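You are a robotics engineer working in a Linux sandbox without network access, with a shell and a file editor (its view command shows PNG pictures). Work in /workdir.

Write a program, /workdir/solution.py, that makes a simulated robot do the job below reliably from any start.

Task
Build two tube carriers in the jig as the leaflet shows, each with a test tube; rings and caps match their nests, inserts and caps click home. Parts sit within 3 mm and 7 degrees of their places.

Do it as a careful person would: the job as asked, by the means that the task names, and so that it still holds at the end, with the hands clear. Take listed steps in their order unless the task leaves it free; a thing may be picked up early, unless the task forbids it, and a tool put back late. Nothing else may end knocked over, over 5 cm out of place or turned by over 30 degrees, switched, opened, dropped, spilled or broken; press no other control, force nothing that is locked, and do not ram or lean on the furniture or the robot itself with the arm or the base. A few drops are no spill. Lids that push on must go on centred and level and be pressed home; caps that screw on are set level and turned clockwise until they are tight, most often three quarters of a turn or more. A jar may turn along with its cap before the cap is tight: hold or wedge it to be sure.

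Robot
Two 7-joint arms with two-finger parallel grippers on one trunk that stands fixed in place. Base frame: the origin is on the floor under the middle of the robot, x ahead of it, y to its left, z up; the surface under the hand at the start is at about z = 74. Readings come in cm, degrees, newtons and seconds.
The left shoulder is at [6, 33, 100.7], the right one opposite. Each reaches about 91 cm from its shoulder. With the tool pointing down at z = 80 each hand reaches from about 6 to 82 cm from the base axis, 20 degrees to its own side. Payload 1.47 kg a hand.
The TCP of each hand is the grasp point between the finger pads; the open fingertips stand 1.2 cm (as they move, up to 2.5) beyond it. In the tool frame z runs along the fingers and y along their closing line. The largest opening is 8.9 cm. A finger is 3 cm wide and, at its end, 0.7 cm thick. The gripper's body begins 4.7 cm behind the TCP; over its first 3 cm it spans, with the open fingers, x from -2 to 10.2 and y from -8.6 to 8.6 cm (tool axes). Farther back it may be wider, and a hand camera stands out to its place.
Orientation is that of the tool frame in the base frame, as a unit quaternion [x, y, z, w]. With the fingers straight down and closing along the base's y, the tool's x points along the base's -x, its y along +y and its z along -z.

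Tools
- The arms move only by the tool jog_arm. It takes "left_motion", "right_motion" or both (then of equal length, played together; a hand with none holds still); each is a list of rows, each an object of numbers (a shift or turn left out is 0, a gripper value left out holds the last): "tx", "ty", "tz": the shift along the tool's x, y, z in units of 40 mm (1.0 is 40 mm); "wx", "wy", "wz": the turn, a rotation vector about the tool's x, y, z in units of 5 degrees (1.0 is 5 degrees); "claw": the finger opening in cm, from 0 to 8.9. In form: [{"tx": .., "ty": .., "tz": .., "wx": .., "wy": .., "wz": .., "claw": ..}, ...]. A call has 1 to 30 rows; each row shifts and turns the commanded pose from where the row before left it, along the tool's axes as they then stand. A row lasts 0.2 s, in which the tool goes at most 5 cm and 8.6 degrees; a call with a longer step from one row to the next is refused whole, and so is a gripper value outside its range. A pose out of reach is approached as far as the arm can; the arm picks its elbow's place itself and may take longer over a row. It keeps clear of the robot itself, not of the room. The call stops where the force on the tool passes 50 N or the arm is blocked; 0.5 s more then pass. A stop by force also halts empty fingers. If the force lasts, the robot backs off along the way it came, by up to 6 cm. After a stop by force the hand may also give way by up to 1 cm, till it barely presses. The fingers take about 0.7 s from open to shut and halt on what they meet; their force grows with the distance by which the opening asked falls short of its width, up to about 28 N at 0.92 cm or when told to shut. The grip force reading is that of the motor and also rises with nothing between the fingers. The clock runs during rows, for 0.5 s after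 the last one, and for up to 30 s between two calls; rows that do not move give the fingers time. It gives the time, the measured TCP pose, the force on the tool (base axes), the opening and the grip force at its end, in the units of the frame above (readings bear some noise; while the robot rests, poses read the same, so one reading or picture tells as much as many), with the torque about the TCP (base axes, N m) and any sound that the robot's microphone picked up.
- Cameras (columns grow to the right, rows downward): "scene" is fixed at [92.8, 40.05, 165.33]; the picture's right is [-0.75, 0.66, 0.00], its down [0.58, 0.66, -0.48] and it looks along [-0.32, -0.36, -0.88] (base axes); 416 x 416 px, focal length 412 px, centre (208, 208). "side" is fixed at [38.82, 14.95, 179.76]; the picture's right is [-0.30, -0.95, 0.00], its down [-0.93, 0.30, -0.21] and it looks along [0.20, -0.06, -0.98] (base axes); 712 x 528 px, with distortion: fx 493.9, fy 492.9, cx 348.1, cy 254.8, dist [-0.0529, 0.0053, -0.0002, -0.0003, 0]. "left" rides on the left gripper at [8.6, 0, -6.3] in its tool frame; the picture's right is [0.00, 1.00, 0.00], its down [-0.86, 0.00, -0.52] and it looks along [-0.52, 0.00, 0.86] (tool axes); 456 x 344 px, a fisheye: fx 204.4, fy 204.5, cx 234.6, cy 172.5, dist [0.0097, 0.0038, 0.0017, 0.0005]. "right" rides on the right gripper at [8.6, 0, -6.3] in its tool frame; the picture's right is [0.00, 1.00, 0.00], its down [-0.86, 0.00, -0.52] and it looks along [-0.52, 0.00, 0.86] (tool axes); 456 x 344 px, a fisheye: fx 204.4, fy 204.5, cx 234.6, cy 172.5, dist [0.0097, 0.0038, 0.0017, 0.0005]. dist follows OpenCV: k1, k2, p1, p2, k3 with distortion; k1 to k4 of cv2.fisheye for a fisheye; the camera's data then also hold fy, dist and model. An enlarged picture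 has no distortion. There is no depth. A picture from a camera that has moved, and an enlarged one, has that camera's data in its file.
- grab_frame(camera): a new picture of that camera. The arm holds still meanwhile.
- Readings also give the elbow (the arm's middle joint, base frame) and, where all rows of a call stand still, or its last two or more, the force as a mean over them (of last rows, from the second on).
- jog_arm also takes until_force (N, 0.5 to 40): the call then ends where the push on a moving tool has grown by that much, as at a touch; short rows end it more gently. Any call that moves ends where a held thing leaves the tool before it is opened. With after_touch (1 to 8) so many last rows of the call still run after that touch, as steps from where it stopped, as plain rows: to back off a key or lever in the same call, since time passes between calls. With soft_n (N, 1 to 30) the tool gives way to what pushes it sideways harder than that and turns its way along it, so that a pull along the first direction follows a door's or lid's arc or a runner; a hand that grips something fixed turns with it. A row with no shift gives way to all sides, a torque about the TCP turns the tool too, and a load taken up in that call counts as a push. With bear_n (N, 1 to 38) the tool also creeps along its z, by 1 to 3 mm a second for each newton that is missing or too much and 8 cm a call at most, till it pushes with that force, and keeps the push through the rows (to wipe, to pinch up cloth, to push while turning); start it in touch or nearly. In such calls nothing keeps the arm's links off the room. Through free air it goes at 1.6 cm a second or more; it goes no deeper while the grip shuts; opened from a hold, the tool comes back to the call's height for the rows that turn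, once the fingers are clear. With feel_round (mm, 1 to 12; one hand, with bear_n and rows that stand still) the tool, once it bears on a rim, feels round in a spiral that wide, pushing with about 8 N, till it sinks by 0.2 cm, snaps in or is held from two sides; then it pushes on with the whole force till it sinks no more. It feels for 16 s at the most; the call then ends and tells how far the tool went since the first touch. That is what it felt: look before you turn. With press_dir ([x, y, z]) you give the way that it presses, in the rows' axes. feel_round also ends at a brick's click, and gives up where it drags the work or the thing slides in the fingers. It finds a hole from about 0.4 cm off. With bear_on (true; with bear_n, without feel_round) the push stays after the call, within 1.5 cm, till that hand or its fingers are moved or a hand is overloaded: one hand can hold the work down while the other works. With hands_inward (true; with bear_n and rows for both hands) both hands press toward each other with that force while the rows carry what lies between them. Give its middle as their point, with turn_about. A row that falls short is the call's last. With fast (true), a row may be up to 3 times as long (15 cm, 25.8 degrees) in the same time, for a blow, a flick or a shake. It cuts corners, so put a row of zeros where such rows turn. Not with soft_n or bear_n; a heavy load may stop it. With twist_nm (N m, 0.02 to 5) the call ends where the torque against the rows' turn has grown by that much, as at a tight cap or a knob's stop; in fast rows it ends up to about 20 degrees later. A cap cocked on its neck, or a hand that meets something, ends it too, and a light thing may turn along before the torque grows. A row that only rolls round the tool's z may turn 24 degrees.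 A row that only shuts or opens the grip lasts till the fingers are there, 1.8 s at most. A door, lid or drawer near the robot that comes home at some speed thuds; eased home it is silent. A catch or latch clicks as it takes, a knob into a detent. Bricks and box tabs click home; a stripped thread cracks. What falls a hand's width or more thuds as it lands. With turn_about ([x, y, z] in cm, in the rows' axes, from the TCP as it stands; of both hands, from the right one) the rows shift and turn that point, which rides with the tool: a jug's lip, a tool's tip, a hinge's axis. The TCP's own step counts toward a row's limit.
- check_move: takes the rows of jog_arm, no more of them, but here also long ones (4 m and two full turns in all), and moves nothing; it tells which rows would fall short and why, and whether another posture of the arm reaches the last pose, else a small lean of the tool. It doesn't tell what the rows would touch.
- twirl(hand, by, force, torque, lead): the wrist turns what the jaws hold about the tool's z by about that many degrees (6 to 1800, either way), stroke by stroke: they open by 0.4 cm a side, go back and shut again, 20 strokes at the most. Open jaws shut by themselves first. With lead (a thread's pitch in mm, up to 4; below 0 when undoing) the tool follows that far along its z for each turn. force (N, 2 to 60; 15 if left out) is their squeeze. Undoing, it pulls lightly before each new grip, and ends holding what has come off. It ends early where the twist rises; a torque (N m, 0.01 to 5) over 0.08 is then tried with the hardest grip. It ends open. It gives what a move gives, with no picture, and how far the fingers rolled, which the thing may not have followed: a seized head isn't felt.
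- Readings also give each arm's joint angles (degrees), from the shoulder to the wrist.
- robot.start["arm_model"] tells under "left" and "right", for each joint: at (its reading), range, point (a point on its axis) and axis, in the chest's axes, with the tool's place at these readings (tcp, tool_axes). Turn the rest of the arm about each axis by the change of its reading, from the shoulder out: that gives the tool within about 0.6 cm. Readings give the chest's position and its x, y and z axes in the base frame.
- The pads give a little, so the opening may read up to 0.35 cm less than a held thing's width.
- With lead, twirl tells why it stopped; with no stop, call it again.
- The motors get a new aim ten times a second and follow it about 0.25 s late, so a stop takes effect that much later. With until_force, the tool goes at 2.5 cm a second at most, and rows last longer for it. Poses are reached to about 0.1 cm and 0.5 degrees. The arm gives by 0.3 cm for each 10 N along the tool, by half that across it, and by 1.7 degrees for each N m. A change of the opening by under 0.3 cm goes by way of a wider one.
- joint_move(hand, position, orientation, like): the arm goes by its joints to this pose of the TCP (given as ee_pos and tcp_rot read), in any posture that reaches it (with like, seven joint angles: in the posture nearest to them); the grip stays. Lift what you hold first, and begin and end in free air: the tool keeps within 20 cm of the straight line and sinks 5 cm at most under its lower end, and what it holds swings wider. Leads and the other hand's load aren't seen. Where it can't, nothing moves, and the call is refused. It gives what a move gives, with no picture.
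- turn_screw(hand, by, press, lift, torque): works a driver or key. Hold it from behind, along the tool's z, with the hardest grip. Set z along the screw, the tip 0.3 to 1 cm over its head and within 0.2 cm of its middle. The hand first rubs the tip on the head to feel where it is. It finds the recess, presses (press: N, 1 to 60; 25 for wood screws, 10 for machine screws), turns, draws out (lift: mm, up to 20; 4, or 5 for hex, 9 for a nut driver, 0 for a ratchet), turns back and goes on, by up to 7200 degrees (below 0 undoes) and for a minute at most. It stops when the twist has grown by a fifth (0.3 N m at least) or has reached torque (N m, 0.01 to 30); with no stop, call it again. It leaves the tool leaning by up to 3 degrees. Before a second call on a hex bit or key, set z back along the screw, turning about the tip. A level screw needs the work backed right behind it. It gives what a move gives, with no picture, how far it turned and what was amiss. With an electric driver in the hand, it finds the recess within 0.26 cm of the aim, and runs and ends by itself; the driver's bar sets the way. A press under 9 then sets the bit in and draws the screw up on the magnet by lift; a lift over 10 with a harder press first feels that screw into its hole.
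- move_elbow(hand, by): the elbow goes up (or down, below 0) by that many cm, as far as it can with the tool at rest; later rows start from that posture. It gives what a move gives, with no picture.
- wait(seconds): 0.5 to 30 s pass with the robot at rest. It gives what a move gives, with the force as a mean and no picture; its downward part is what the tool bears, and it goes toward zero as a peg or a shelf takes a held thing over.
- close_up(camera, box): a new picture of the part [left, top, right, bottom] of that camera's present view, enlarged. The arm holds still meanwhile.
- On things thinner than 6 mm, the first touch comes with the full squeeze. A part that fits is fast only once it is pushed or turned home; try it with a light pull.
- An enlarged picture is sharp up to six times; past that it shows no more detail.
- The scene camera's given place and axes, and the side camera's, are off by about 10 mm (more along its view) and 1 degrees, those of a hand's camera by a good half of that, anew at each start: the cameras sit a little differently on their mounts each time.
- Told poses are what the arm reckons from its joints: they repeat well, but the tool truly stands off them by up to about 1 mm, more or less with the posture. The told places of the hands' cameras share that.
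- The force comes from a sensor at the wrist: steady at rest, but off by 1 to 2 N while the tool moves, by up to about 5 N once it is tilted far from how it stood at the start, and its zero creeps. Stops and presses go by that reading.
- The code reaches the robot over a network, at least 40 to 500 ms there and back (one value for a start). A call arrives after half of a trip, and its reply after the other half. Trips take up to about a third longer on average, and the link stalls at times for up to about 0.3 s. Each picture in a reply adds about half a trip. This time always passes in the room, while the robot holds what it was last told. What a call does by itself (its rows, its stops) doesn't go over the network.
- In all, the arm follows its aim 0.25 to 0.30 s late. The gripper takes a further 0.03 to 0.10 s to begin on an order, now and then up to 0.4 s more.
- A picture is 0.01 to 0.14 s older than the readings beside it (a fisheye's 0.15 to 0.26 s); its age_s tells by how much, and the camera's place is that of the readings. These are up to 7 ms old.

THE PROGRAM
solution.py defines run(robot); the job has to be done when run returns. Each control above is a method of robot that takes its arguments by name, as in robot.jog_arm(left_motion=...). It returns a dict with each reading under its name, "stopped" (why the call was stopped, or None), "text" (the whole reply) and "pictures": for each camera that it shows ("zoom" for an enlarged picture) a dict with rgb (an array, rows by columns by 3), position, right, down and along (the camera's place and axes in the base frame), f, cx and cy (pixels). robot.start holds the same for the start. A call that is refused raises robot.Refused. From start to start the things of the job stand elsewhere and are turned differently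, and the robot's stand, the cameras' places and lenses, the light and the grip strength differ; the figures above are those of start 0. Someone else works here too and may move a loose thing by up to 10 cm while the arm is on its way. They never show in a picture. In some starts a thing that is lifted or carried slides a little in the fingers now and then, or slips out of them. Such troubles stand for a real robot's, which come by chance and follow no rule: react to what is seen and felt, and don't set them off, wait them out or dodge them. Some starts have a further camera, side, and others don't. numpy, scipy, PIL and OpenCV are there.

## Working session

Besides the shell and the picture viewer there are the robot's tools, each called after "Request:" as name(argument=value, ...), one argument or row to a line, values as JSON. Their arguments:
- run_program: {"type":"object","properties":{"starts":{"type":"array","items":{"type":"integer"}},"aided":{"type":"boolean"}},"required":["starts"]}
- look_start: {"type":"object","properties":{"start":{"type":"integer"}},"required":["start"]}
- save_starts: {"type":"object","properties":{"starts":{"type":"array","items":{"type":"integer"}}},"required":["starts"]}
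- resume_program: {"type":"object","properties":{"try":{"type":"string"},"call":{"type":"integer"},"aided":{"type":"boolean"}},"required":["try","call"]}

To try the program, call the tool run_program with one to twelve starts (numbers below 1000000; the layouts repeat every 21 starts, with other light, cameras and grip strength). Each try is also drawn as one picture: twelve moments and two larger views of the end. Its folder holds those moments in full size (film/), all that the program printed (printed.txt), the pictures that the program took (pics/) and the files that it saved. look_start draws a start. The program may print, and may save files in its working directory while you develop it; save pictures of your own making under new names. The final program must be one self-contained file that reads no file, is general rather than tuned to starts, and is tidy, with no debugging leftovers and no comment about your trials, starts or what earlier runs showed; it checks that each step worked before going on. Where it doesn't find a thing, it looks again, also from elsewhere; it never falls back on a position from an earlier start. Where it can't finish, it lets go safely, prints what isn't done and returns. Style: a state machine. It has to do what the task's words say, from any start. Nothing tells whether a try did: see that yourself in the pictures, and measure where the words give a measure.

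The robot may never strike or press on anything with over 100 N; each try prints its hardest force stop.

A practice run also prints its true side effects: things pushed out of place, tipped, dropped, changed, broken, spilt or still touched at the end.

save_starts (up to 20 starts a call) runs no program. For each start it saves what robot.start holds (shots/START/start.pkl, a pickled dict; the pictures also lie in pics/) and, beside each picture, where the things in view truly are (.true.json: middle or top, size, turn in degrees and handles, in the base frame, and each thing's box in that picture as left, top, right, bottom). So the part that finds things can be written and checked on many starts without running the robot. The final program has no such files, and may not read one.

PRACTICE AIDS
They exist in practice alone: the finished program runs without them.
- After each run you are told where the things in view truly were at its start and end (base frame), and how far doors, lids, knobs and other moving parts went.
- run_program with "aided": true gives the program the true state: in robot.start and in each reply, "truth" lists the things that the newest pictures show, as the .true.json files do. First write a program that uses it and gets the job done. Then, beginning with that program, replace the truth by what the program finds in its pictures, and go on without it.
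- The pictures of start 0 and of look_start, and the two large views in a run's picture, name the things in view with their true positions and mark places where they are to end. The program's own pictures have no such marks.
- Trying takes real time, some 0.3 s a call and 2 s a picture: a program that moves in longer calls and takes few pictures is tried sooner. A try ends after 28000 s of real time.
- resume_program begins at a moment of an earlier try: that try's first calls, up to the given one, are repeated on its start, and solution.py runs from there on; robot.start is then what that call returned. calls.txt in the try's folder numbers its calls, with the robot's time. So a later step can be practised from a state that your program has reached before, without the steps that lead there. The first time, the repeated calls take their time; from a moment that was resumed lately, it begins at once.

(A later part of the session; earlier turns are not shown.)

```bash
cd /workdir; cat src/40_hand.py; cat src/50_bench.py
```

```text
# ---------------------------------------------------------------- hands

PAD = 1.5            # half the width of a finger
RELEASE = 1.0        # how much wider than a part the fingers open to let it go


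def tip_depth(opening):
    """How far the fingertips stand beyond the TCP at this opening."""
    return float(np.interp(opening, [0, 2, 3, 4, 5, 7, 8.9], [2.5, 2.55, 2.53, 2.45, 2.33, 1.9, 1.25]))


def finger_boxes(opening):
    tip, half = tip_depth(opening), opening / 2
    knuckle = 5.3 + 0.4 * opening
    one_side = [([-PAD, half, tip - 4.2], [PAD, half + 0.7, tip]),
                ([-PAD, half, -4.7], [PAD, half + 1.5, tip - 1.0]),
                ([-1.3, half, -8.5], [1.3, (half + knuckle) / 2 + 0.9, tip - 4.6]),
                ([-1.3, half, -8.5], [1.3, knuckle, tip - 5.6])]
    mirrored = [([a[0], -b[1], a[2]], [b[0], -a[1], b[2]]) for a, b in one_side]
    return np.array(one_side + mirrored)


def hand_boxes(opening):
    """Boxes round the fingers, the gripper's body, the camera with its boom and the wrist, in the tool's frame."""
    rest = [([-2.9, -5.3, -10], [2.9, 5.3, -4.4]), ([-6.1, -2.1, -12], [0, 2.1, -7.9]),
            ([7.4, -1.5, -10], [11.0, 1.5, -6.2]), ([2, -0.7, -13], [8, 0.7, -8.2]), ([-5, -5.3, -30], [5, 5.3, -10])]
    return np.concatenate([finger_boxes(opening), np.array(rest, float)])


def tool_axes(heading, tilt):
    """The tool's axes with a level closing line. The camera looks along `heading`; a tilt below 0 raises it."""
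    ahead, angle = level(heading), np.radians(tilt)
    z = np.sin(angle) * ahead - np.cos(angle) * UP
    x = -np.cos(angle) * ahead - np.sin(angle) * UP
    return np.column_stack([x, np.cross(z, x), z])


@dataclass
class Pose:
    """A pose of the tool."""

    point: np.ndarray
    heading: float
    tilt: float

    @property
    def axes(self):
        return tool_axes(self.heading, self.tilt)

    def moved(self, shift):
        return Pose(self.point + shift, self.heading, self.tilt)


def into_tool(solid, point, axes):
    return Solid(solid.shape, (solid.base - point) @ axes, solid.axis @ axes)


def out_of_tool(solid, point, axes):
    return Solid(solid.shape, point + axes @ solid.base, axes @ solid.axis)


class Link:
    """The connection to the robot, its newest readings and the sounds that it has heard."""

    def __init__(self, robot):
        self.robot, self.readings, self.sounds = robot, robot.start, Counter()

    def note(self, readings):
        self.readings = readings
        self.sounds.update(re.findall(r"\w+", str(readings.get("heard") or "")))

    def play(self, motions, **limits):
        """Plays the rows of one hand or of both. Tells whether they ran through without a stop."""
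        count = max(map(len, motions.values()))
        padded = {f"{side}_motion": rows + [{}] * (count - len(rows)) for side, rows in motions.items()}
        for first in range(0, count, 30):
            self.note(self.robot.jog_arm(**{name: rows[first:first + 30] for name, rows in padded.items()}, **limits))
            if self.readings["stopped"]:
                return False
        return True


class Arm:
    """The kinematics of an arm."""

    def __init__(self, model, chest):
        self.zero, self.hinges = np.array(model["at"]), unit(model["axis"])
        self.pivots, self.tcp = np.array(model["point"]) + chest, np.array(model["tcp"]) + chest
        self.tool = np.array(model["tool_axes"]).T

    def forward(self, joints):
        """The TCP, the tool's axes, and the joints' pivots and axes at these angles."""
        turn, shift, pivots, hinges = np.eye(3), np.zeros(3), [], []
        steps = Rotation.from_rotvec(self.hinges * np.radians(joints - self.zero)[:, None]).as_matrix()
        for pivot, hinge, step in zip(self.pivots, self.hinges, steps):
            pivots.append(turn @ pivot + shift)
            hinges.append(turn @ hinge)
            turn, shift = turn @ step, shift + turn @ (pivot - step @ pivot)
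        return turn @ self.tcp + shift, turn @ self.tool, np.array(pivots), np.array(hinges)

    def follow(self, joints, poses, free=np.ones(7)):
        """The joint angles at each pose when the free joints move as little as they can, as the robot has them do."""
        joints, course = np.array(joints, float), []
        for pose in poses:
            for _ in range(8):
                point, axes, pivots, hinges = self.forward(joints)
                error = np.concatenate([pose.point - point, 30 * Rotation.from_matrix(pose.axes @ axes.T).as_rotvec()])
                if np.linalg.norm(error) < 0.05:
                    break
                rates = np.vstack([np.cross(hinges, point - pivots).T, 30 * hinges.T]) * free
                step = rates.T @ np.linalg.solve(rates @ rates.T + 0.5 * np.eye(6), error)
                joints = joints + np.degrees(step) * min(1.0, 3 / np.linalg.norm(error))
            course.append(joints)
        return np.array(course)


class Hand:
    """One arm with its gripper and camera."""

    MAX_TWIST = 145

    def __init__(self, link, side):
        self.link, self.side = link, side
        self.sign = 1 if side == "left" else -1
        start = link.robot.start
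        self.arm = arm = Arm(start["arm_model"][side], np.array(start["chest position"]))
        self.shoulder, elbow, wrist = arm.pivots[1::2]
        self.span = np.linalg.norm(elbow - self.shoulder) + np.linalg.norm(wrist - elbow)
        self.wrist_back = (arm.tcp - wrist) @ arm.tool[:, 2]
        self.wrist_aside = np.linalg.norm(np.cross(arm.tcp - wrist, arm.tool[:, 2]))
        self.roll_sign = -np.sign(arm.hinges[6] @ arm.tool[:, 2])
        spot = np.array([44.0, 46.0 * self.sign, TABLE + 26])
        self.rest = Pose(spot, self.bearing(spot) + 180, 0)
        self.camera = Camera()
        self.lens = View(start["pictures"][side], self.camera)
        self.lens_mount = ((self.lens.told_eye - self.point) @ self.axes, self.axes.T @ self.lens.told_axes)

    def read(self, name):
        return self.link.readings[f"{self.side}_{name}"]

    @property
    def point(self):
        return np.array(self.read("ee_pos"), float)

    @property
    def axes(self):
        return Rotation.from_quat(self.read("tcp_rot")).as_matrix()

    @property
    def opening(self):
        return float(self.read("width"))

    @property
    def joints(self):
        return np.array(self.read("joint angles"), float)

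    @property
    def pose(self):
        x, y, z = self.axes.T
        return Pose(self.point, heading_of(y) - 90, np.degrees(np.arctan2(-x[2], -z[2])))

    def bearing(self, point):
        return heading_of(point - self.shoulder)

    def twist(self, pose):
        """About the angle of the wrist's last joint in this pose: 0 with the camera on the far side."""
        return wrap(pose.heading - self.bearing(pose.point) - 180)

    def slack(self, pose):
        """How much farther the arm could stretch in this pose."""
        z = pose.axes[:, 2]
        to_wrist = pose.point - self.wrist_back * z - self.shoulder
        along = to_wrist @ z
        return self.span - np.hypot(along, np.linalg.norm(to_wrist - along * z) - self.wrist_aside)

    def reaches(self, pose, spare=1.0):
        outward = (pose.point - self.wrist_back * pose.axes[:, 2] - self.shoulder) @ level(self.bearing(pose.point))
        return self.slack(pose) > spare and abs(self.twist(pose)) < self.MAX_TWIST and outward > 18

    def is_at(self, pose):
        return np.linalg.norm(self.point - pose.point) < 0.5 and np.trace(self.axes.T @ pose.axes) > 2.998

    def strain(self, joints, poses):
        """How near to their ends the joints that roll come on the way through the poses: their largest angle."""
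        way = [pose for start, goal in zip(poses, poses[1:]) for pose in self.route(start, goal)[::-2][::-1]]
        return (abs(self.arm.follow(joints, way))[:, ::2] - [0, 0, 0, 20]).max()

    def posture(self, pose, roll):
        """The joint angles for the pose with the upper arm rolled by this much."""
        guess = [-self.sign * self.bearing(pose.point) - roll, 0, roll, 110, 0, 60, self.roll_sign * self.twist(pose)]
        return self.arm.follow(guess, [pose] * 10, free=np.arange(7) != 2)[-1]

    def take_posture(self, pose, joints):
        robot, orientation = self.link.robot, Rotation.from_matrix(pose.axes).as_quat()
        with suppress(robot.Refused):
            self.link.note(robot.joint_move(hand=self.side, position=pose.point.tolist(),
                                            orientation=orientation.tolist(), like=joints.tolist()))

    def route(self, start, goal):
        """Poses on the way to the goal, with the wrist turning within its range and the arm within its reach."""
        twist, joint = self.twist(start), self.roll_sign * self.joints[6]
        if abs(twist) > self.MAX_TWIST + 2:
            twist = joint + wrap(twist - joint)
        first = twist + self.bearing(start.point) + 180
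        last = self.twist(goal) + self.bearing(goal.point) + 180
        rows = max(np.linalg.norm(goal.point - start.point) / 4.2, np.hypot(last - first, goal.tilt - start.tilt) / 7.8)
        poses = []
        for share in ramp(rows):
            pose = Pose(start.point + share * (goal.point - start.point), first + share * (last - first),
                        start.tilt + share * (goal.tilt - start.tilt))
            poses.append(self.drawn_in(pose, start, goal))
        return poses

    def drawn_in(self, pose, start, goal):
        """The pose, nearer to the shoulder if the arm would be more stretched there than it need be on its way."""
        short = min(self.slack(start), self.slack(goal), 1.0) - self.slack(pose)
        return pose.moved(-1.1 * max(short, 0) * level(self.bearing(pose.point)))

    def rows(self, poses, opening=None):
        """The rows of jog_arm that lead from the present pose through these poses."""
        point, axes, rows = self.point, self.axes, []
        for pose in poses:
            turn = Rotation.from_matrix(axes.T @ pose.axes).as_rotvec()
            shift = pose.point - point
            count = int(max(np.linalg.norm(shift) / 4.9, np.degrees(np.linalg.norm(turn)) / 8.5)) + 1
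            for _ in range(count):
                rows.append(row(shift / count @ axes, turn / count))
                axes = axes @ Rotation.from_rotvec(turn / count).as_matrix()
            point = pose.point
        if opening is not None:
            rows[-1 if opening > self.opening else len(rows) // 2]["claw"] = float(np.clip(opening, 0, 8.9))
        return rows

    def play(self, rows, **limits):
        return self.link.play({self.side: rows}, **limits)

    def shift(self, *ways, step=2.0, **limits):
        """Moves straight along each of the ways in turn, without turning. Tells whether it got through."""
        shares = [np.diff(ramp(np.linalg.norm(way) / step), prepend=0) for way in ways]
        return self.play([row(share * way @ self.axes) for way, some in zip(ways, shares) for share in some], **limits)

    def grip(self, opening):
        self.play([{"claw": float(np.clip(opening, 0, 8.9))}])

    def fingers(self):
        margin, boxes = np.array([0.1, 0.03, 0.1]), finger_boxes(self.opening + 0.1)
        return [Block(self.point, self.axes, low - margin, high + margin) for low, high in boxes]

    def look(self, points=None):
        """A new picture: the camera's whole view, or the part of it round the points, enlarged."""
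        if points is None:
            picture = self.link.robot.grab_frame(camera=self.side)["pictures"][self.side]
        else:
            self.lens.told_eye = self.point + self.axes @ self.lens_mount[0]
            self.lens.told_axes = self.axes @ self.lens_mount[1]
            self.lens.correct(self.camera.mount)
            pixels = np.clip(self.lens.project(np.asarray(points)), 0, self.lens.size - 1)
            half = np.maximum((pixels.max(0) - pixels.min(0)) / 2, 36)
            middle = np.clip((pixels.max(0) + pixels.min(0)) / 2, half, self.lens.size - half)
            box = [int(v) for v in np.concatenate([middle - half, middle + half])]
            picture = self.link.robot.close_up(camera=self.side, box=box)["pictures"]["zoom"]
        return View(picture, self.camera, self.fingers())


def row(shift, turn=np.zeros(3)):
    """A row of jog_arm for a shift (cm) and a turn (radians) in the tool's frame."""
    return dict(zip(("tx", "ty", "tz", "wx", "wy", "wz"), map(float, [*shift / 4, *np.degrees(turn) / 5])))


def ramp(rows):
    """Shares of the way, row by row, for a move of `rows` rows at full speed that starts and ends gently."""
    count = int(np.ceil(rows))
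    speeds = np.ones(1) if rows < 0.35 else np.array([0.45, *[1.0] * max(count - 1, 0), 0.55])
    return np.cumsum(speeds) / speeds.sum()


def straight(start, goal, step):
    """Poses along a straight line, about `step` apart."""
    turn = wrap(goal.heading - start.heading)
    return [Pose(start.point + share * (goal.point - start.point), start.heading + share * turn,
                 start.tilt + share * (goal.tilt - start.tilt))
            for share in ramp(np.linalg.norm(goal.point - start.point) / step)]


# ---------------------------------------------------------------- the bench

@dataclass(eq=False)
class Part:
    kind: Kind
    colour: str
    solid: Solid
    tried: list = field(default_factory=list)       # the grasps that have failed on it
    spots: list = field(default_factory=list)       # the places where it has been set down
    margin: float = 0.0                             # the room that the fingers should have round it
    clicked: bool = False                           # whether it was heard to click home

    def __str__(self):
        return f"{self.colour} {self.kind.name}"


@dataclass(eq=False)
class Nest:
    colour: str
    solid: Solid
    parts: dict = field(default_factory=dict)

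    def seat(self, kind):
        """Where a part of this kind belongs."""
        return Solid(kind.shape, self.solid.at(kind.seat))

    def guide(self, kind):
        """What a part of this kind fits onto: a part or the nest itself."""
        return self.parts.get(kind.guide, self)

    def move_to(self, place):
        way = (place - self.solid.base) * [1, 1, 0]
        for thing in [self, *self.parts.values()]:
            thing.solid = thing.solid.moved(way)


class Chart:
    """The bench from above: for each cell, whether bare table shows there."""

    CELL, CORNER, EXTENT = 0.2, np.array([26.0, -68.0]), np.array([80.0, 136.0])

    def __init__(self, views):
        cells = np.indices((self.EXTENT / self.CELL).astype(int)).transpose(1, 2, 0)
        self.places = np.dstack([self.CORNER + cells * self.CELL, np.full(cells.shape[:2], TABLE + TRAY_FLOOR)])
        nearest = np.full(cells.shape[:2], np.inf)
        self.bare = np.zeros(cells.shape[:2], bool)
        for view in views:
            pixels, distance = view.project(self.places), np.linalg.norm(self.places - view.eye, axis=2)
            better = ((pixels >= 0) & (pixels <= view.size - 1)).all(2) & (distance < nearest)
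            nearest[better], self.bare[better] = distance[better], view.coloured(pixels, "table")[better]
        self.seen = np.isfinite(nearest)

    def limits(self):
        """The lowest and the highest x and y of the table."""
        xs, ys = self.places[self.bare.mean(1) > 0.25, 0, 0], self.places[0, self.bare.mean(0) > 0.25, 1]
        return np.array([xs.min(), ys.min()]), np.array([xs.max(), ys.max()])

    def trays(self):
        """The places where a tray's rectangle has tray inside its border and table outside."""
        covered, bare = (self.seen & ~self.bare).astype(np.float32), self.bare.astype(np.float32)
        span = int((np.hypot(*TRAY_SIZE) / 2 + 1.5) / self.CELL)
        offsets = (np.indices((2 * span + 1,) * 2).transpose(1, 2, 0) - span) * self.CELL
        best, headings = np.zeros(covered.shape, np.float32), np.zeros(covered.shape)
        for heading in np.arange(0, 180, 1.5):
            outside = (abs(offsets @ frame_about(UP, level(heading))[:2, :2]) - np.array(TRAY_SIZE) / 2).max(2)
            inner, outer = (outside < 0) & (outside > -1.2), (outside >= 0) & (outside < 1.2)
            scores = cv2.filter2D(covered, -1, inner / inner.sum()) + cv2.filter2D(bare, -1, outer / outer.sum()) - 1
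            headings[scores > best], best = heading, np.maximum(best, scores)
        trays = []
        while best.max() > 0.6:
            cell = np.unravel_index(best.argmax(), best.shape)
            trays.append(slab(self.places[cell], headings[cell], TRAY_SIZE, TRAY_RIM))
            cv2.circle(best, (int(cell[1]), int(cell[0])), span, 0.0, -1)
        return trays

    def leaflet(self, trays):
        """The leaning leaflet, placed by the straight front edge of the largest thing that is not a tray."""
        low, high = self.limits()
        covered = self.seen & ~self.bare & ((self.places[..., :2] > low + 2) & (self.places[..., :2] < high - 2)).all(2)
        for tray in trays:
            covered &= (abs((self.places - tray.origin) @ tray.axes)[..., :2] > tray.high[:2] + 0.5).any(2)
        covered = cv2.morphologyEx(covered.astype(np.uint8), cv2.MORPH_CLOSE, np.ones((5, 5), np.uint8))
        covered = cv2.morphologyEx(covered, cv2.MORPH_OPEN, np.ones((27, 27), np.uint8))
        _, labels, stats, _ = cv2.connectedComponentsWithStats(covered)
        if len(stats) < 2 or stats[1:, cv2.CC_STAT_AREA].max() * self.CELL ** 2 < 200:
            return None
        points = self.places[labels == 1 + stats[1:, cv2.CC_STAT_AREA].argmax()] * [1, 1, 0] + TABLE * UP
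        headings = np.arange(-30, 30, 0.5)
        shallow = [np.ptp(np.percentile(points @ level(heading), [0.2, 6])) for heading in headings]
        heading = headings[np.argmin(shallow)]
        back, across, lean = level(heading), level(heading - 90), np.radians(LEAFLET_LEAN)
        front = np.percentile(points @ back, 0.5)
        ends = points[points @ back < front + 3.5] @ across
        slope = np.sin(lean) * back + np.cos(lean) * UP
        return Block(front * back + TABLE * UP, np.column_stack([across, slope, np.cross(across, slope)]),
                     np.array([ends.min(), 0, -LEAFLET_DEPTH]), np.array([ends.max(), LEAFLET_LENGTH, 0.2]))


class Bench:
    """Where everything on the bench is believed to be."""

    def __init__(self):
        self.nests, self.loose, self.holders = [], [], []
        self.trays, self.leaflet, self.limits = [], None, None

    def chart(self, views):
        chart = Chart(views)
        self.limits, self.trays = chart.limits(), chart.trays()
        self.leaflet = chart.leaflet(self.trays)

    @property
    def jig(self):
        one, other = (nest.solid.base for nest in self.nests)
        return slab((one + other) / 2, heading_of(other - one), JIG_SIZE, JIG_TOP)

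    def floor(self, points):
        """The height of the surface under the point, or under each of the points."""
        heights = [np.zeros(points.shape[:-1])] + [TRAY_FLOOR * tray.covers(points) for tray in self.trays]
        if self.nests:
            heights.append(JIG_TOP * self.jig.covers(points, -0.4))
        return TABLE + np.max(heights, axis=0)

    def on_table(self, point, margin=0.0):
        return bool(np.all((point[:2] > self.limits[0] + margin) & (point[:2] < self.limits[1] - margin)))

    def in_reach(self, point):
        """Whether the point is over the table and not under or on the leaflet."""
        covered = self.leaflet and self.leaflet.hides((point - UP)[None], point + 40 * UP)[0]
        return self.on_table(point) and not covered

    def solids(self, *but):
        """The solids on the bench, without those of the given parts and nests."""
        things = self.loose + [thing for nest in self.nests for thing in [nest, *nest.parts.values()]]
        return [thing.solid for thing in things if thing not in but] + self.holders

    def blockers(self, near, *but):
        """What may stand in a camera's way near the point."""
        return [solid for solid in self.solids(*but) if apart(solid.middle, near) < 13]

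    def obstacles(self, *but):
        """Points on everything that a hand must keep clear of."""
        points = [solid.skin() for solid in self.solids(*but)] + [tray.top(0.22, rim=0.5) for tray in self.trays]
        if self.nests:
            points.append(self.jig.top(0.45))
        if self.leaflet:
            face = self.leaflet.top(1.0)
            points += [face, self.leaflet.top(1.0, rim=0) * [1, 1, 0] + (TABLE + 0.3) * UP]
        return np.vstack(points or [np.zeros((1, 3))])
```

View /workdir/runs/025_start1009/film.png

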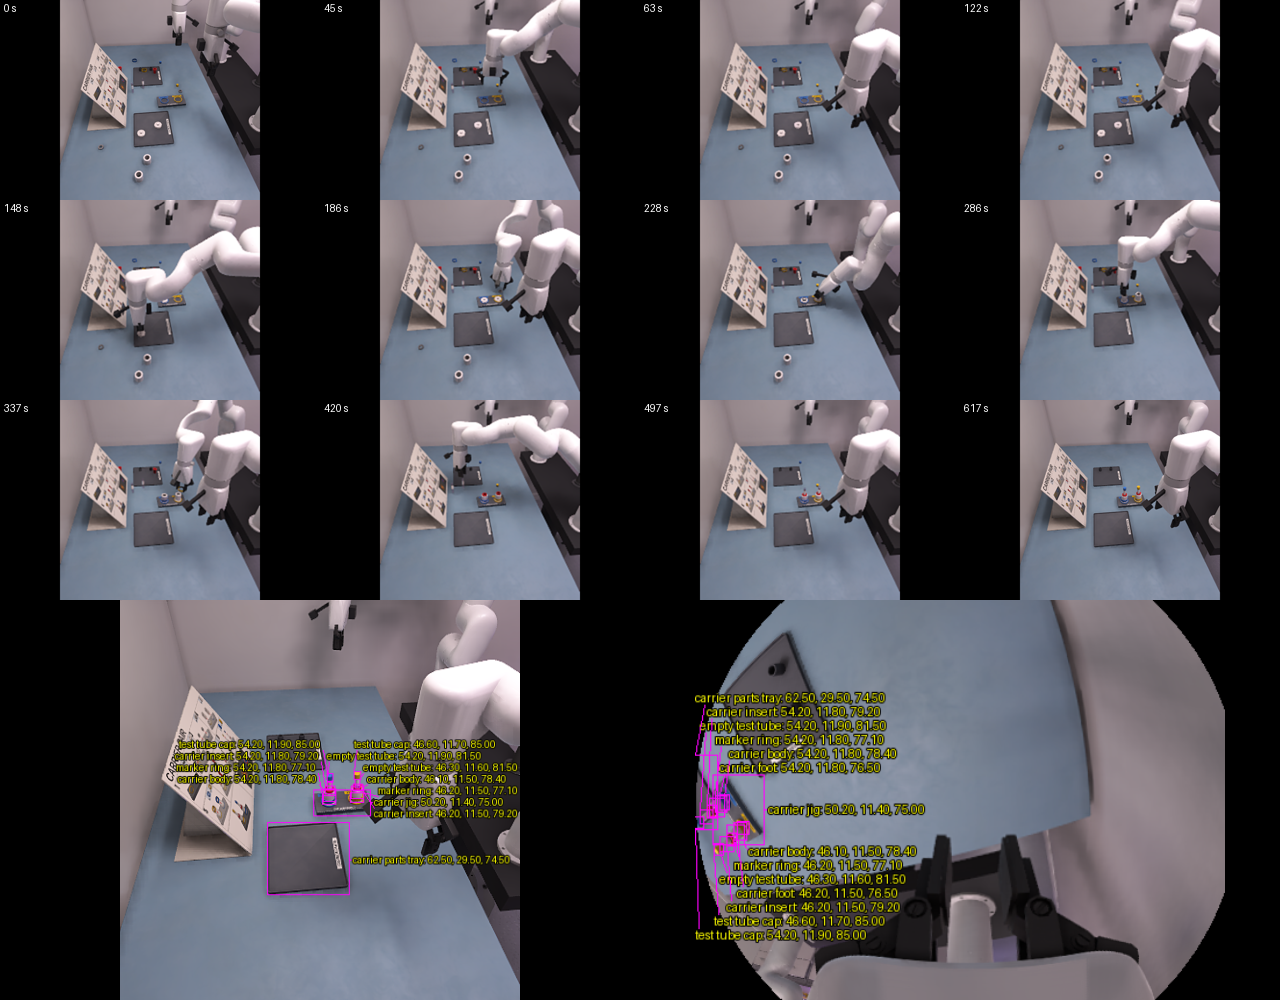

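```bash
cd /workdir; ls runs/025_start1009/pics/*.png | tail -14; python3 mont.py 4 340 $(ls runs/025_start1009/pics/*.png | tail -12); cat mont.py
```

```text
runs/025_start1009/pics/241_zoom.png
runs/025_start1009/pics/247_zoom.png
runs/025_start1009/pics/251_zoom.png
runs/025_start1009/pics/256_zoom.png
runs/025_start1009/pics/265_zoom.png
runs/025_start1009/pics/272_zoom.png
runs/025_start1009/pics/275_zoom.png
runs/025_start1009/pics/281_zoom.png
runs/025_start1009/pics/289_zoom.png
runs/025_start1009/pics/296_zoom.png
runs/025_start1009/pics/304_zoom.png
runs/025_start1009/pics/311_zoom.png
runs/025_start1009/pics/313_zoom.png
runs/025_start1009/pics/315_zoom.png
import sys,cv2,numpy as np
def mont(ims,out='v/a.png',cols=4,size=400,labels=None):
    t=[]
    for i,im in enumerate(ims):
        name=None
        if isinstance(im,str): name=im.split('/')[-1][:-4]; im=cv2.imread(im)
        if labels: name=labels[i]
        k=size/max(im.shape[:2]); im=cv2.resize(im,None,fx=k,fy=k,interpolation=cv2.INTER_AREA if k<1 else cv2.INTER_CUBIC)
        if name: cv2.putText(im,str(name),(3,14),0,0.45,(0,255,0),1)
        t.append(im)
    H=max(i.shape[0] for i in t)
    u=[]
    for im in t:
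        c=np.zeros((H,size,3),np.uint8); c[:im.shape[0],:im.shape[1]]=im[:,:size]; u.append(c)
    while len(u)%cols: u.append(np.zeros_like(u[0]))
    cv2.imwrite(out,np.vstack([np.hstack(u[i:i+cols]) for i in range(0,len(u),cols)]))
if __name__=='__main__': mont(sys.argv[3:],cols=int(sys.argv[1]),size=int(sys.argv[2]))
```

View /workdir/v/a.png

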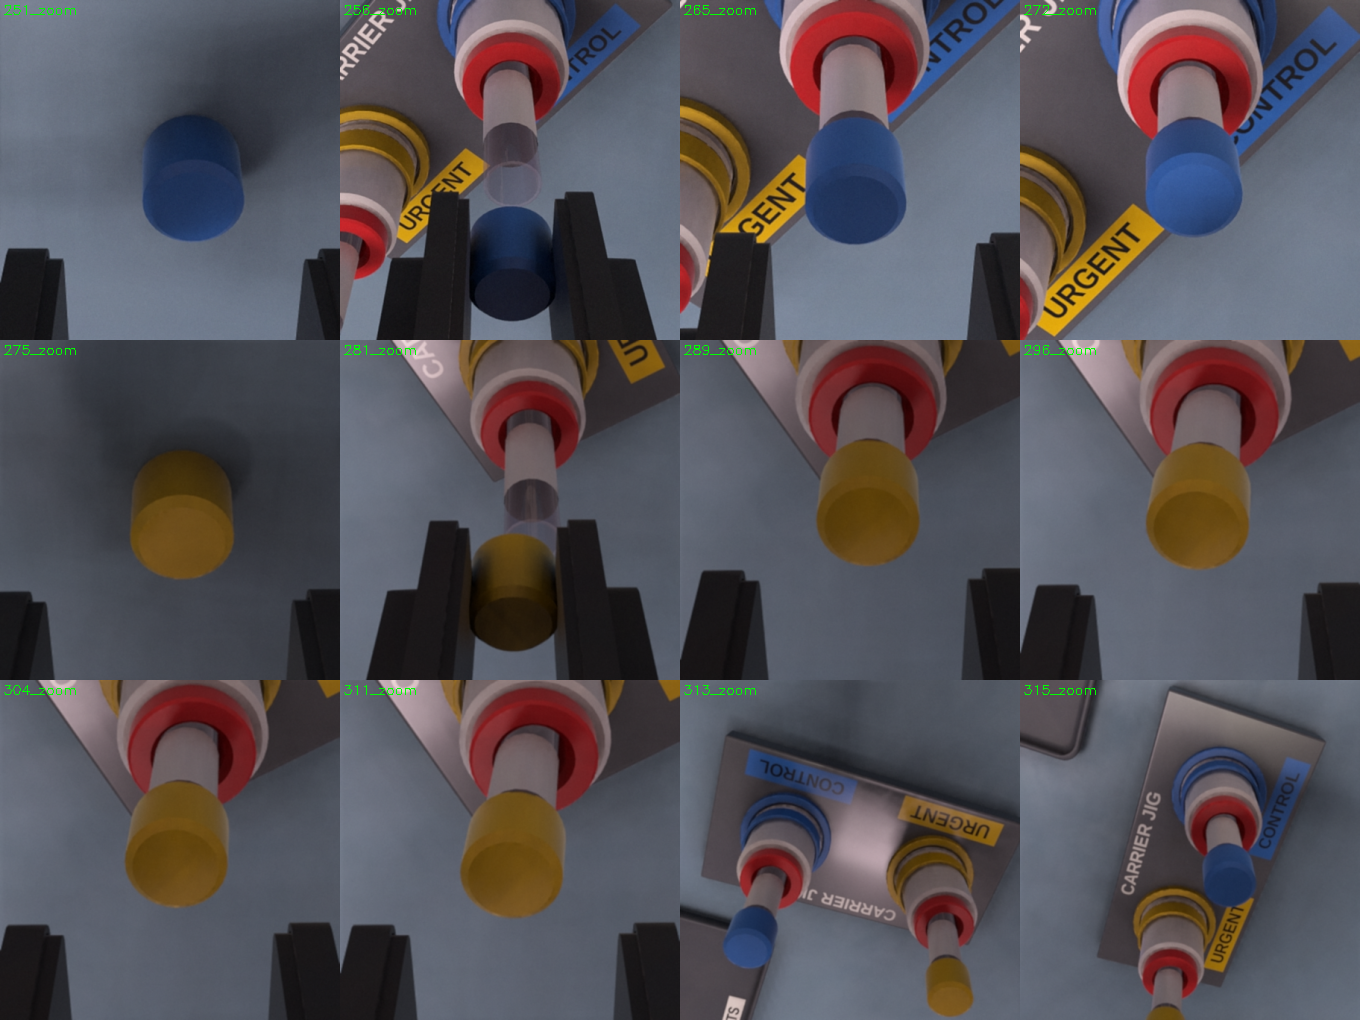

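```bash
cd /workdir; ./mk.sh; cat src/30_view.py
```

```text
# ---------------------------------------------------------------- pictures

COLOURS = {
    "table": lambda warm, green, light: (abs(warm) < 0.1) & (abs(green) < 0.08),
    "white": lambda warm, green, light: (abs(warm - 0.26) < 0.19) & (abs(green) < 0.14) & (light > -0.5),
    "shaded white": lambda warm, green, light: (abs(warm - 0.26) < 0.19) & (abs(green) < 0.14) & (light > -0.95),
    "steel": lambda warm, green, light: (abs(warm - 0.2) < 0.22) & (abs(green) < 0.14),
    "black": lambda warm, green, light: (abs(warm - 0.2) < 0.22) & (abs(green) < 0.14) & (light < -0.1),
    "red": lambda warm, green, light: (warm > 0.6) & (green < -0.2),
    "yellow": lambda warm, green, light: (warm > 0.5) & (green > 0.03),
    "blue": lambda warm, green, light: warm < -0.16,
}


@dataclass
class Camera:
    """What has been learnt about a hand camera: its mount's error (shift, turn) and how it renders the table."""

    mount: np.ndarray = field(default_factory=lambda: np.zeros(6))
    table_colour: np.ndarray = None


class View:
    """One picture of a hand camera, with the camera's pose corrected by its mount's error."""

    def __init__(self, picture, camera, blockers=()):
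        self.camera = camera
        self.rgb = np.asarray(picture["rgb"])
        self.size = np.array(self.rgb.shape[1::-1])
        self.told_eye = np.array(picture["position"], float)
        told = np.column_stack([picture["right"], picture["down"], picture["along"]])
        self.told_axes = Rotation.from_matrix(told).as_matrix()
        self.focal = np.array([picture["f"], picture.get("fy", picture["f"])], float)
        self.centre = np.array([picture["cx"], picture["cy"]], float) - 0.5
        self.bend = np.array(picture["dist"], float) if picture.get("model") == "fisheye" else None
        self.blockers = list(blockers)
        self.correct(camera.mount)
        self.smooth = cv2.GaussianBlur(np.sqrt(self.rgb.astype(np.float32) + 8), (0, 0), 0.8)
        self._slopes = {}

    def correct(self, mount):
        self.eye = self.told_eye + self.told_axes @ mount[:3]
        self.axes = self.told_axes @ Rotation.from_rotvec(mount[3:]).as_matrix()

    def _bent(self, angle):
        return angle * (1 + sum(k * angle ** (2 * i + 2) for i, k in enumerate(self.bend)))

    def project(self, points):
        p = (points - self.eye) @ self.axes
        if self.bend is None:
            return self.centre + self.focal * p[..., :2] / np.maximum(p[..., 2:], 1e-3)
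        off = np.maximum(np.linalg.norm(p[..., :2], axis=-1, keepdims=True), 1e-9)
        return self.centre + self.focal * p[..., :2] / off * self._bent(np.arctan2(off, p[..., 2:]))

    def rays(self, pixels):
        p = (np.asarray(pixels, float) - self.centre) / self.focal
        if self.bend is None:
            return unit(np.concatenate([p, np.ones_like(p[..., :1])], -1)) @ self.axes.T
        off = np.maximum(np.linalg.norm(p, axis=-1, keepdims=True), 1e-9)
        angle = off
        for _ in range(5):
            angle = angle * off / self._bent(angle)
        return np.concatenate([p / off * np.sin(angle), np.cos(angle)], -1) @ self.axes.T

    def on_level(self, pixels, height):
        """Where the pixels' rays meet the horizontal plane at this height."""
        rays = self.rays(pixels)
        return self.eye + rays * (height - self.eye[2]) / np.minimum(rays[..., 2:], -1e-3)

    def pixel_size(self, point):
        """The length that one pixel covers at the point."""
        across = frame_about(unit(point - self.eye), self.axes[:, 0]).T[:2] * 0.1
        return 0.1 / np.linalg.norm(self.project(point + across) - self.project(point), axis=1).mean()

    def shows(self, points, blockers=(), margin=3):
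        pixels = self.project(points)
        shown = ((pixels >= margin) & (pixels <= self.size - 1 - margin)).all(-1)
        for blocker in [*self.blockers, *blockers]:
            shown &= ~blocker.hides(points, self.eye)
        return shown

    def sample(self, image, pixels):
        pixels = np.asarray(pixels, np.float32)
        grid = pixels if pixels.ndim == 3 else pixels[None]
        values = cv2.remap(image, grid, None, cv2.INTER_LINEAR, borderMode=cv2.BORDER_REPLICATE)
        return values if pixels.ndim == 3 else values[0]

    def tints(self, pixels):
        """How much warmer, greener and lighter than the table the pixels are, as logarithms."""
        ratio = np.log(self.sample(self.smooth, pixels) ** 2 / (self.camera.table_colour + 8))
        red, green, blue = np.moveaxis(ratio, -1, 0)
        return red - blue, green - (red + blue) / 2, (red + green + blue) / 3

    def coloured(self, pixels, colour):
        return COLOURS[colour](*self.tints(pixels))

    def slopes(self, shrink):
        """Edge directions as double-angle vectors of length 0 to 1, and the slope of the picture's grain."""
        if shrink not in self._slopes:
            image = self.smooth
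            if shrink > 1:
                image = image[:len(image) // shrink * shrink, :image.shape[1] // shrink * shrink]
                image = cv2.resize(image, None, fx=1 / shrink, fy=1 / shrink, interpolation=cv2.INTER_AREA)
                image = cv2.GaussianBlur(image, (0, 0), 0.7)
            gx, gy = cv2.Scharr(image, -1, 1, 0) / 32, cv2.Scharr(image, -1, 0, 1) / 32
            xx, yy, xy = (gx * gx).sum(2), (gy * gy).sum(2), (gx * gy).sum(2)
            power = xx + yy + 1e-9
            grain = max(float(np.sqrt(np.percentile(power[power > 1e-6], 40))), 0.02)
            strength = np.sqrt(power) / (np.sqrt(power) + 4 * grain) / power
            self._slopes[shrink] = np.dstack([(xx - yy) * strength, 2 * xy * strength]), grain
        return self._slopes[shrink]

    def slopes_beside(self, colour, shrink):
        """The edge directions, weakened where the picture has nothing of this colour."""
        if (colour, shrink) not in self._slopes:
            slopes = self.slopes(shrink)[0]
            pixels = (np.indices(slopes.shape[1::-1]).T + 0.5) * shrink - 0.5
            near = cv2.dilate(self.coloured(pixels, colour).astype(np.uint8), np.ones((5, 5), np.uint8))
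            self._slopes[colour, shrink] = slopes * np.float32(0.3 + 0.7 * near[..., None])
        return self._slopes[colour, shrink]


@dataclass
class Fit:
    """A solid as fitted to a picture. `quality` is the share of its edges in view that the picture bears out."""

    solid: Solid
    quality: float
    in_view: float
    information: np.ndarray


def outline(view, solid, blockers=(), pitch=4.0):
    """The solid's edge points that the view shows, their normals in the picture, their weights and their share."""
    points, tangents, weights = solid.edges(view.eye, pitch * view.pixel_size(solid.middle))
    shown = view.shows(points, blockers)
    share = weights[shown].sum() / max(weights.sum(), 1e-9)
    points, tangents, weights = points[shown], tangents[shown], weights[shown]
    along = view.project(points + 0.01 * tangents) - view.project(points)
    length = np.linalg.norm(along, axis=1)
    weights = weights * np.minimum(length / 0.01 * view.pixel_size(solid.middle), 1)
    normals = unit(along[:, ::-1] * [1, -1])
    alike = (normals @ normals.T) ** 8 @ weights
    return points, normals, weights * (alike.mean() / (alike + 1e-9)) ** 0.8 if len(points) else weights, share


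def slide(view, solid, reach, blockers=(), peaks=1, cell=0.03, colour=None):
    """Slides the solid's outline over the picture by up to `reach` and returns (score, solid) at the best matches."""
    pixel = view.pixel_size(solid.middle)
    shrink = int(np.clip(cell / pixel + 0.5, 1, 100 * cell))
    points, normals, weights, _ = outline(view, solid, blockers, 2.5 * shrink)
    if len(points) < 8:
        return []
    slopes = view.slopes_beside(colour, shrink) if colour else view.slopes(shrink)[0]
    span = int(reach / pixel / shrink) + 1
    padded = cv2.copyMakeBorder(slopes, *[span + 1] * 4, cv2.BORDER_CONSTANT)
    cells = np.round((view.project(points) + 0.5) / shrink - 0.5).astype(int)
    corner = cells.min(0)
    pattern = np.zeros((*(cells.max(0) - corner + 1)[::-1], 2), np.float32)
    double = np.column_stack([normals[:, 0] ** 2 - normals[:, 1] ** 2, 2 * normals.prod(1)])
    np.add.at(pattern, tuple((cells - corner).T[::-1]), double * weights[:, None] / weights.sum())
    (x, y), (rows, columns) = corner + 1, pattern.shape[:2]
    scores = cv2.matchTemplate(padded[y:y + rows + 2 * span, x:x + columns + 2 * span], pattern, cv2.TM_CCORR)
    found = []
    for _ in range(peaks):
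        _, score, _, best = cv2.minMaxLoc(scores)
        cv2.circle(scores, best, 3, -1.0, -1)
        pixels = view.project(solid.middle) + (np.array(best) - span) * shrink
        found.append((score, solid.moved(view.on_level(pixels, solid.middle[2]) - solid.middle)))
    return found


def nearest_edges(view, pixels, normals, width):
    """For each pixel, how far along its normal the best edge lies, and how sure that is (0 to 1)."""
    span = int(2.2 * width) + 2
    steps = np.arange(-span, span + 1)
    lines = pixels[:, None] + steps[None, :, None] * normals[:, None]
    along = normals[:, None, ::-1] * [1.2, -1.2]
    colours = sum(view.sample(view.smooth, lines + side * along) for side in (-1, 0, 1)) / 3
    slope = np.linalg.norm(colours[:, 2:] - colours[:, :-2], axis=2) / 2
    left, middle, right = slope[:, :-2], slope[:, 1:-1], slope[:, 2:]
    offsets = steps[2:-2] + np.clip(0.5 * (right - left) / np.maximum(2 * middle - left - right, 1e-6), -0.5, 0.5)
    grain = view.slopes(1)[1]
    sure = np.where((middle >= left) & (middle > right), middle ** 2 / (middle ** 2 + (2.2 * grain) ** 2), 0)
    best = (sure * np.sqrt(middle) * np.exp(-0.5 * (offsets / width) ** 2)).argmax(1)[:, None]
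    return np.take_along_axis(offsets, best, 1)[:, 0], np.take_along_axis(sure, best, 1)[:, 0]


def refine(view, solid, spread, blockers=(), axes=np.eye(3), expected=None, widths=(3, 2.2, 1.6, 1.2, 1.0, 1.0)):
    """Fits the solid to the edges near its outline.

    `spread` tells how far it may be from `expected`: three shifts along and three turns about `axes`.
    """
    expected = expected or solid
    prior = 1 / (np.array(spread, float) * ([1] * 3 + [np.pi / 180] * 3) + 1e-6) ** 2
    pixel = view.pixel_size(solid.middle)
    pitch, slack = float(np.clip(0.05 / pixel, 1.5, 4)), max(0.022 / pixel, 1.0)
    for turn, width in enumerate(slack * np.array(widths)):
        if turn % 3 == 0:
            points, normals, weights, share = outline(view, solid, blockers, pitch)
            if len(points) < 8:
                return Fit(solid, 0.0, 0.0, np.eye(3))
        pixels = view.project(points)
        offsets, sure = nearest_edges(view, pixels, normals, width)
        nudged = [view.project(points + 0.01 * way) - pixels for way in np.eye(3)]
        pull = np.column_stack([(motion * normals).sum(1) / 0.01 for motion in nudged])
        rates = np.hstack([pull @ axes, np.cross(points - solid.middle, pull) @ axes])
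        strayed = np.concatenate([(solid.middle - expected.middle) @ axes, np.cross(expected.axis, solid.axis) @ axes])
        step = np.zeros(6)
        for _ in range(3):
            trust = weights * sure / (1 + ((offsets - rates @ step) / (0.7 * width)) ** 2) ** 2
            trust = trust * min(1.0, 40 / max(trust.sum(), 1e-9))
            information = rates.T @ (rates * trust[:, None])
            step = np.linalg.solve(information + np.diag(prior), rates.T @ (trust * offsets) - prior * strayed)
        rotation, middle = Rotation.from_rotvec(axes @ step[3:]), solid.middle
        points = middle + axes @ step[:3] + rotation.apply(points - middle)
        solid = solid.turned(rotation, middle).moved(axes @ step[:3])
    borne = sure * np.exp(-0.5 * ((offsets - rates @ step) / (0.9 * slack)) ** 2)
    return Fit(solid, float(weights @ borne / weights.sum()), float(share), axes @ information[:3, :3] @ axes.T)
```

Request:
run_program(
  starts=[1009],
)

```text
start 1009: the program ran to its end; ended at 769 s after 289 calls; force stops 0; side effects: none; picture: runs/026_start1009/film.png
truly, at the start (base frame, cm): carrier jig middle [50.2, 11.4, 75.0], turned 2.0 degrees; carrier foot middle [59.6, 28.6, 75.3], turned -156.0 degrees; ballast ring middle [43.0, 2.7, 74.4], turned -160.0 degrees; carrier body middle [69.9, 54.7, 75.8], turned 69.0 degrees; marker ring middle [64.2, -21.8, 74.9], turned 11.0 degrees; empty test tube middle [65.7, -2.9, 77.8], turned 176.0 degrees; carrier foot middle [68.3, 32.9, 75.3], turned 165.0 degrees; ballast ring middle [87.0, 38.5, 74.4], turned 143.0 degrees; carrier body middle [66.1, 47.7, 75.8], turned -19.0 degrees; marker ring middle [71.0, -36.4, 74.5], turned 35.0 degrees; empty test tube middle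 [72.3, 0.7, 77.8], turned 8.0 degrees; carrier insert middle [57.0, -18.5, 76.2], turned -171.0 degrees; test tube cap middle [43.8, -2.9, 74.8], turned 18.0 degrees; carrier insert middle [81.0, -23.2, 75.8], turned -164.0 degrees; test tube cap middle [51.7, -31.5, 74.8], turned 169.0 degrees; ring and tube tray middle [62.5, -15.5, 75.4], turned -90.0 degrees
truly, at the end (base frame, cm): carrier jig middle [50.2, 11.4, 75.0], turned 2.0 degrees; carrier foot middle [54.2, 11.8, 76.5], turned -176.0 degrees; ballast ring middle [54.2, 11.8, 77.0], turned 179.0 degrees; carrier body middle [46.2, 11.4, 78.4], turned 21.0 degrees; marker ring middle [46.2, 11.4, 77.1], turned 57.0 degrees; empty test tube middle [46.3, 11.4, 81.5], turned 178.0 degrees; carrier foot middle [46.2, 11.5, 76.5], turned 144.0 degrees; ballast ring middle [46.2, 11.4, 77.0], turned 109.0 degrees; carrier body middle [54.2, 11.8, 78.4], turned -57.0 degrees; marker ring middle [54.2, 11.9, 77.1], turned 80.0 degrees; empty test tube middle [54.1, 11.9, 81.5], turned 8.0 degrees; carrier insert middle [46.2, 11.5, 79.2], turned -90.0 degrees; test tube cap middle [46.3, 11.4, 85.0], turned 79.0 degrees; carrier insert middle [54.2, 11.8, 79.2], turned -130.0 degrees; test tube cap middle [54.1, 11.9, 85.0], turned -153.0 degrees; carrier parts tray middle [62.5, 29.5, 74.5], turned -90.0 degrees
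Both carriers are built.
```

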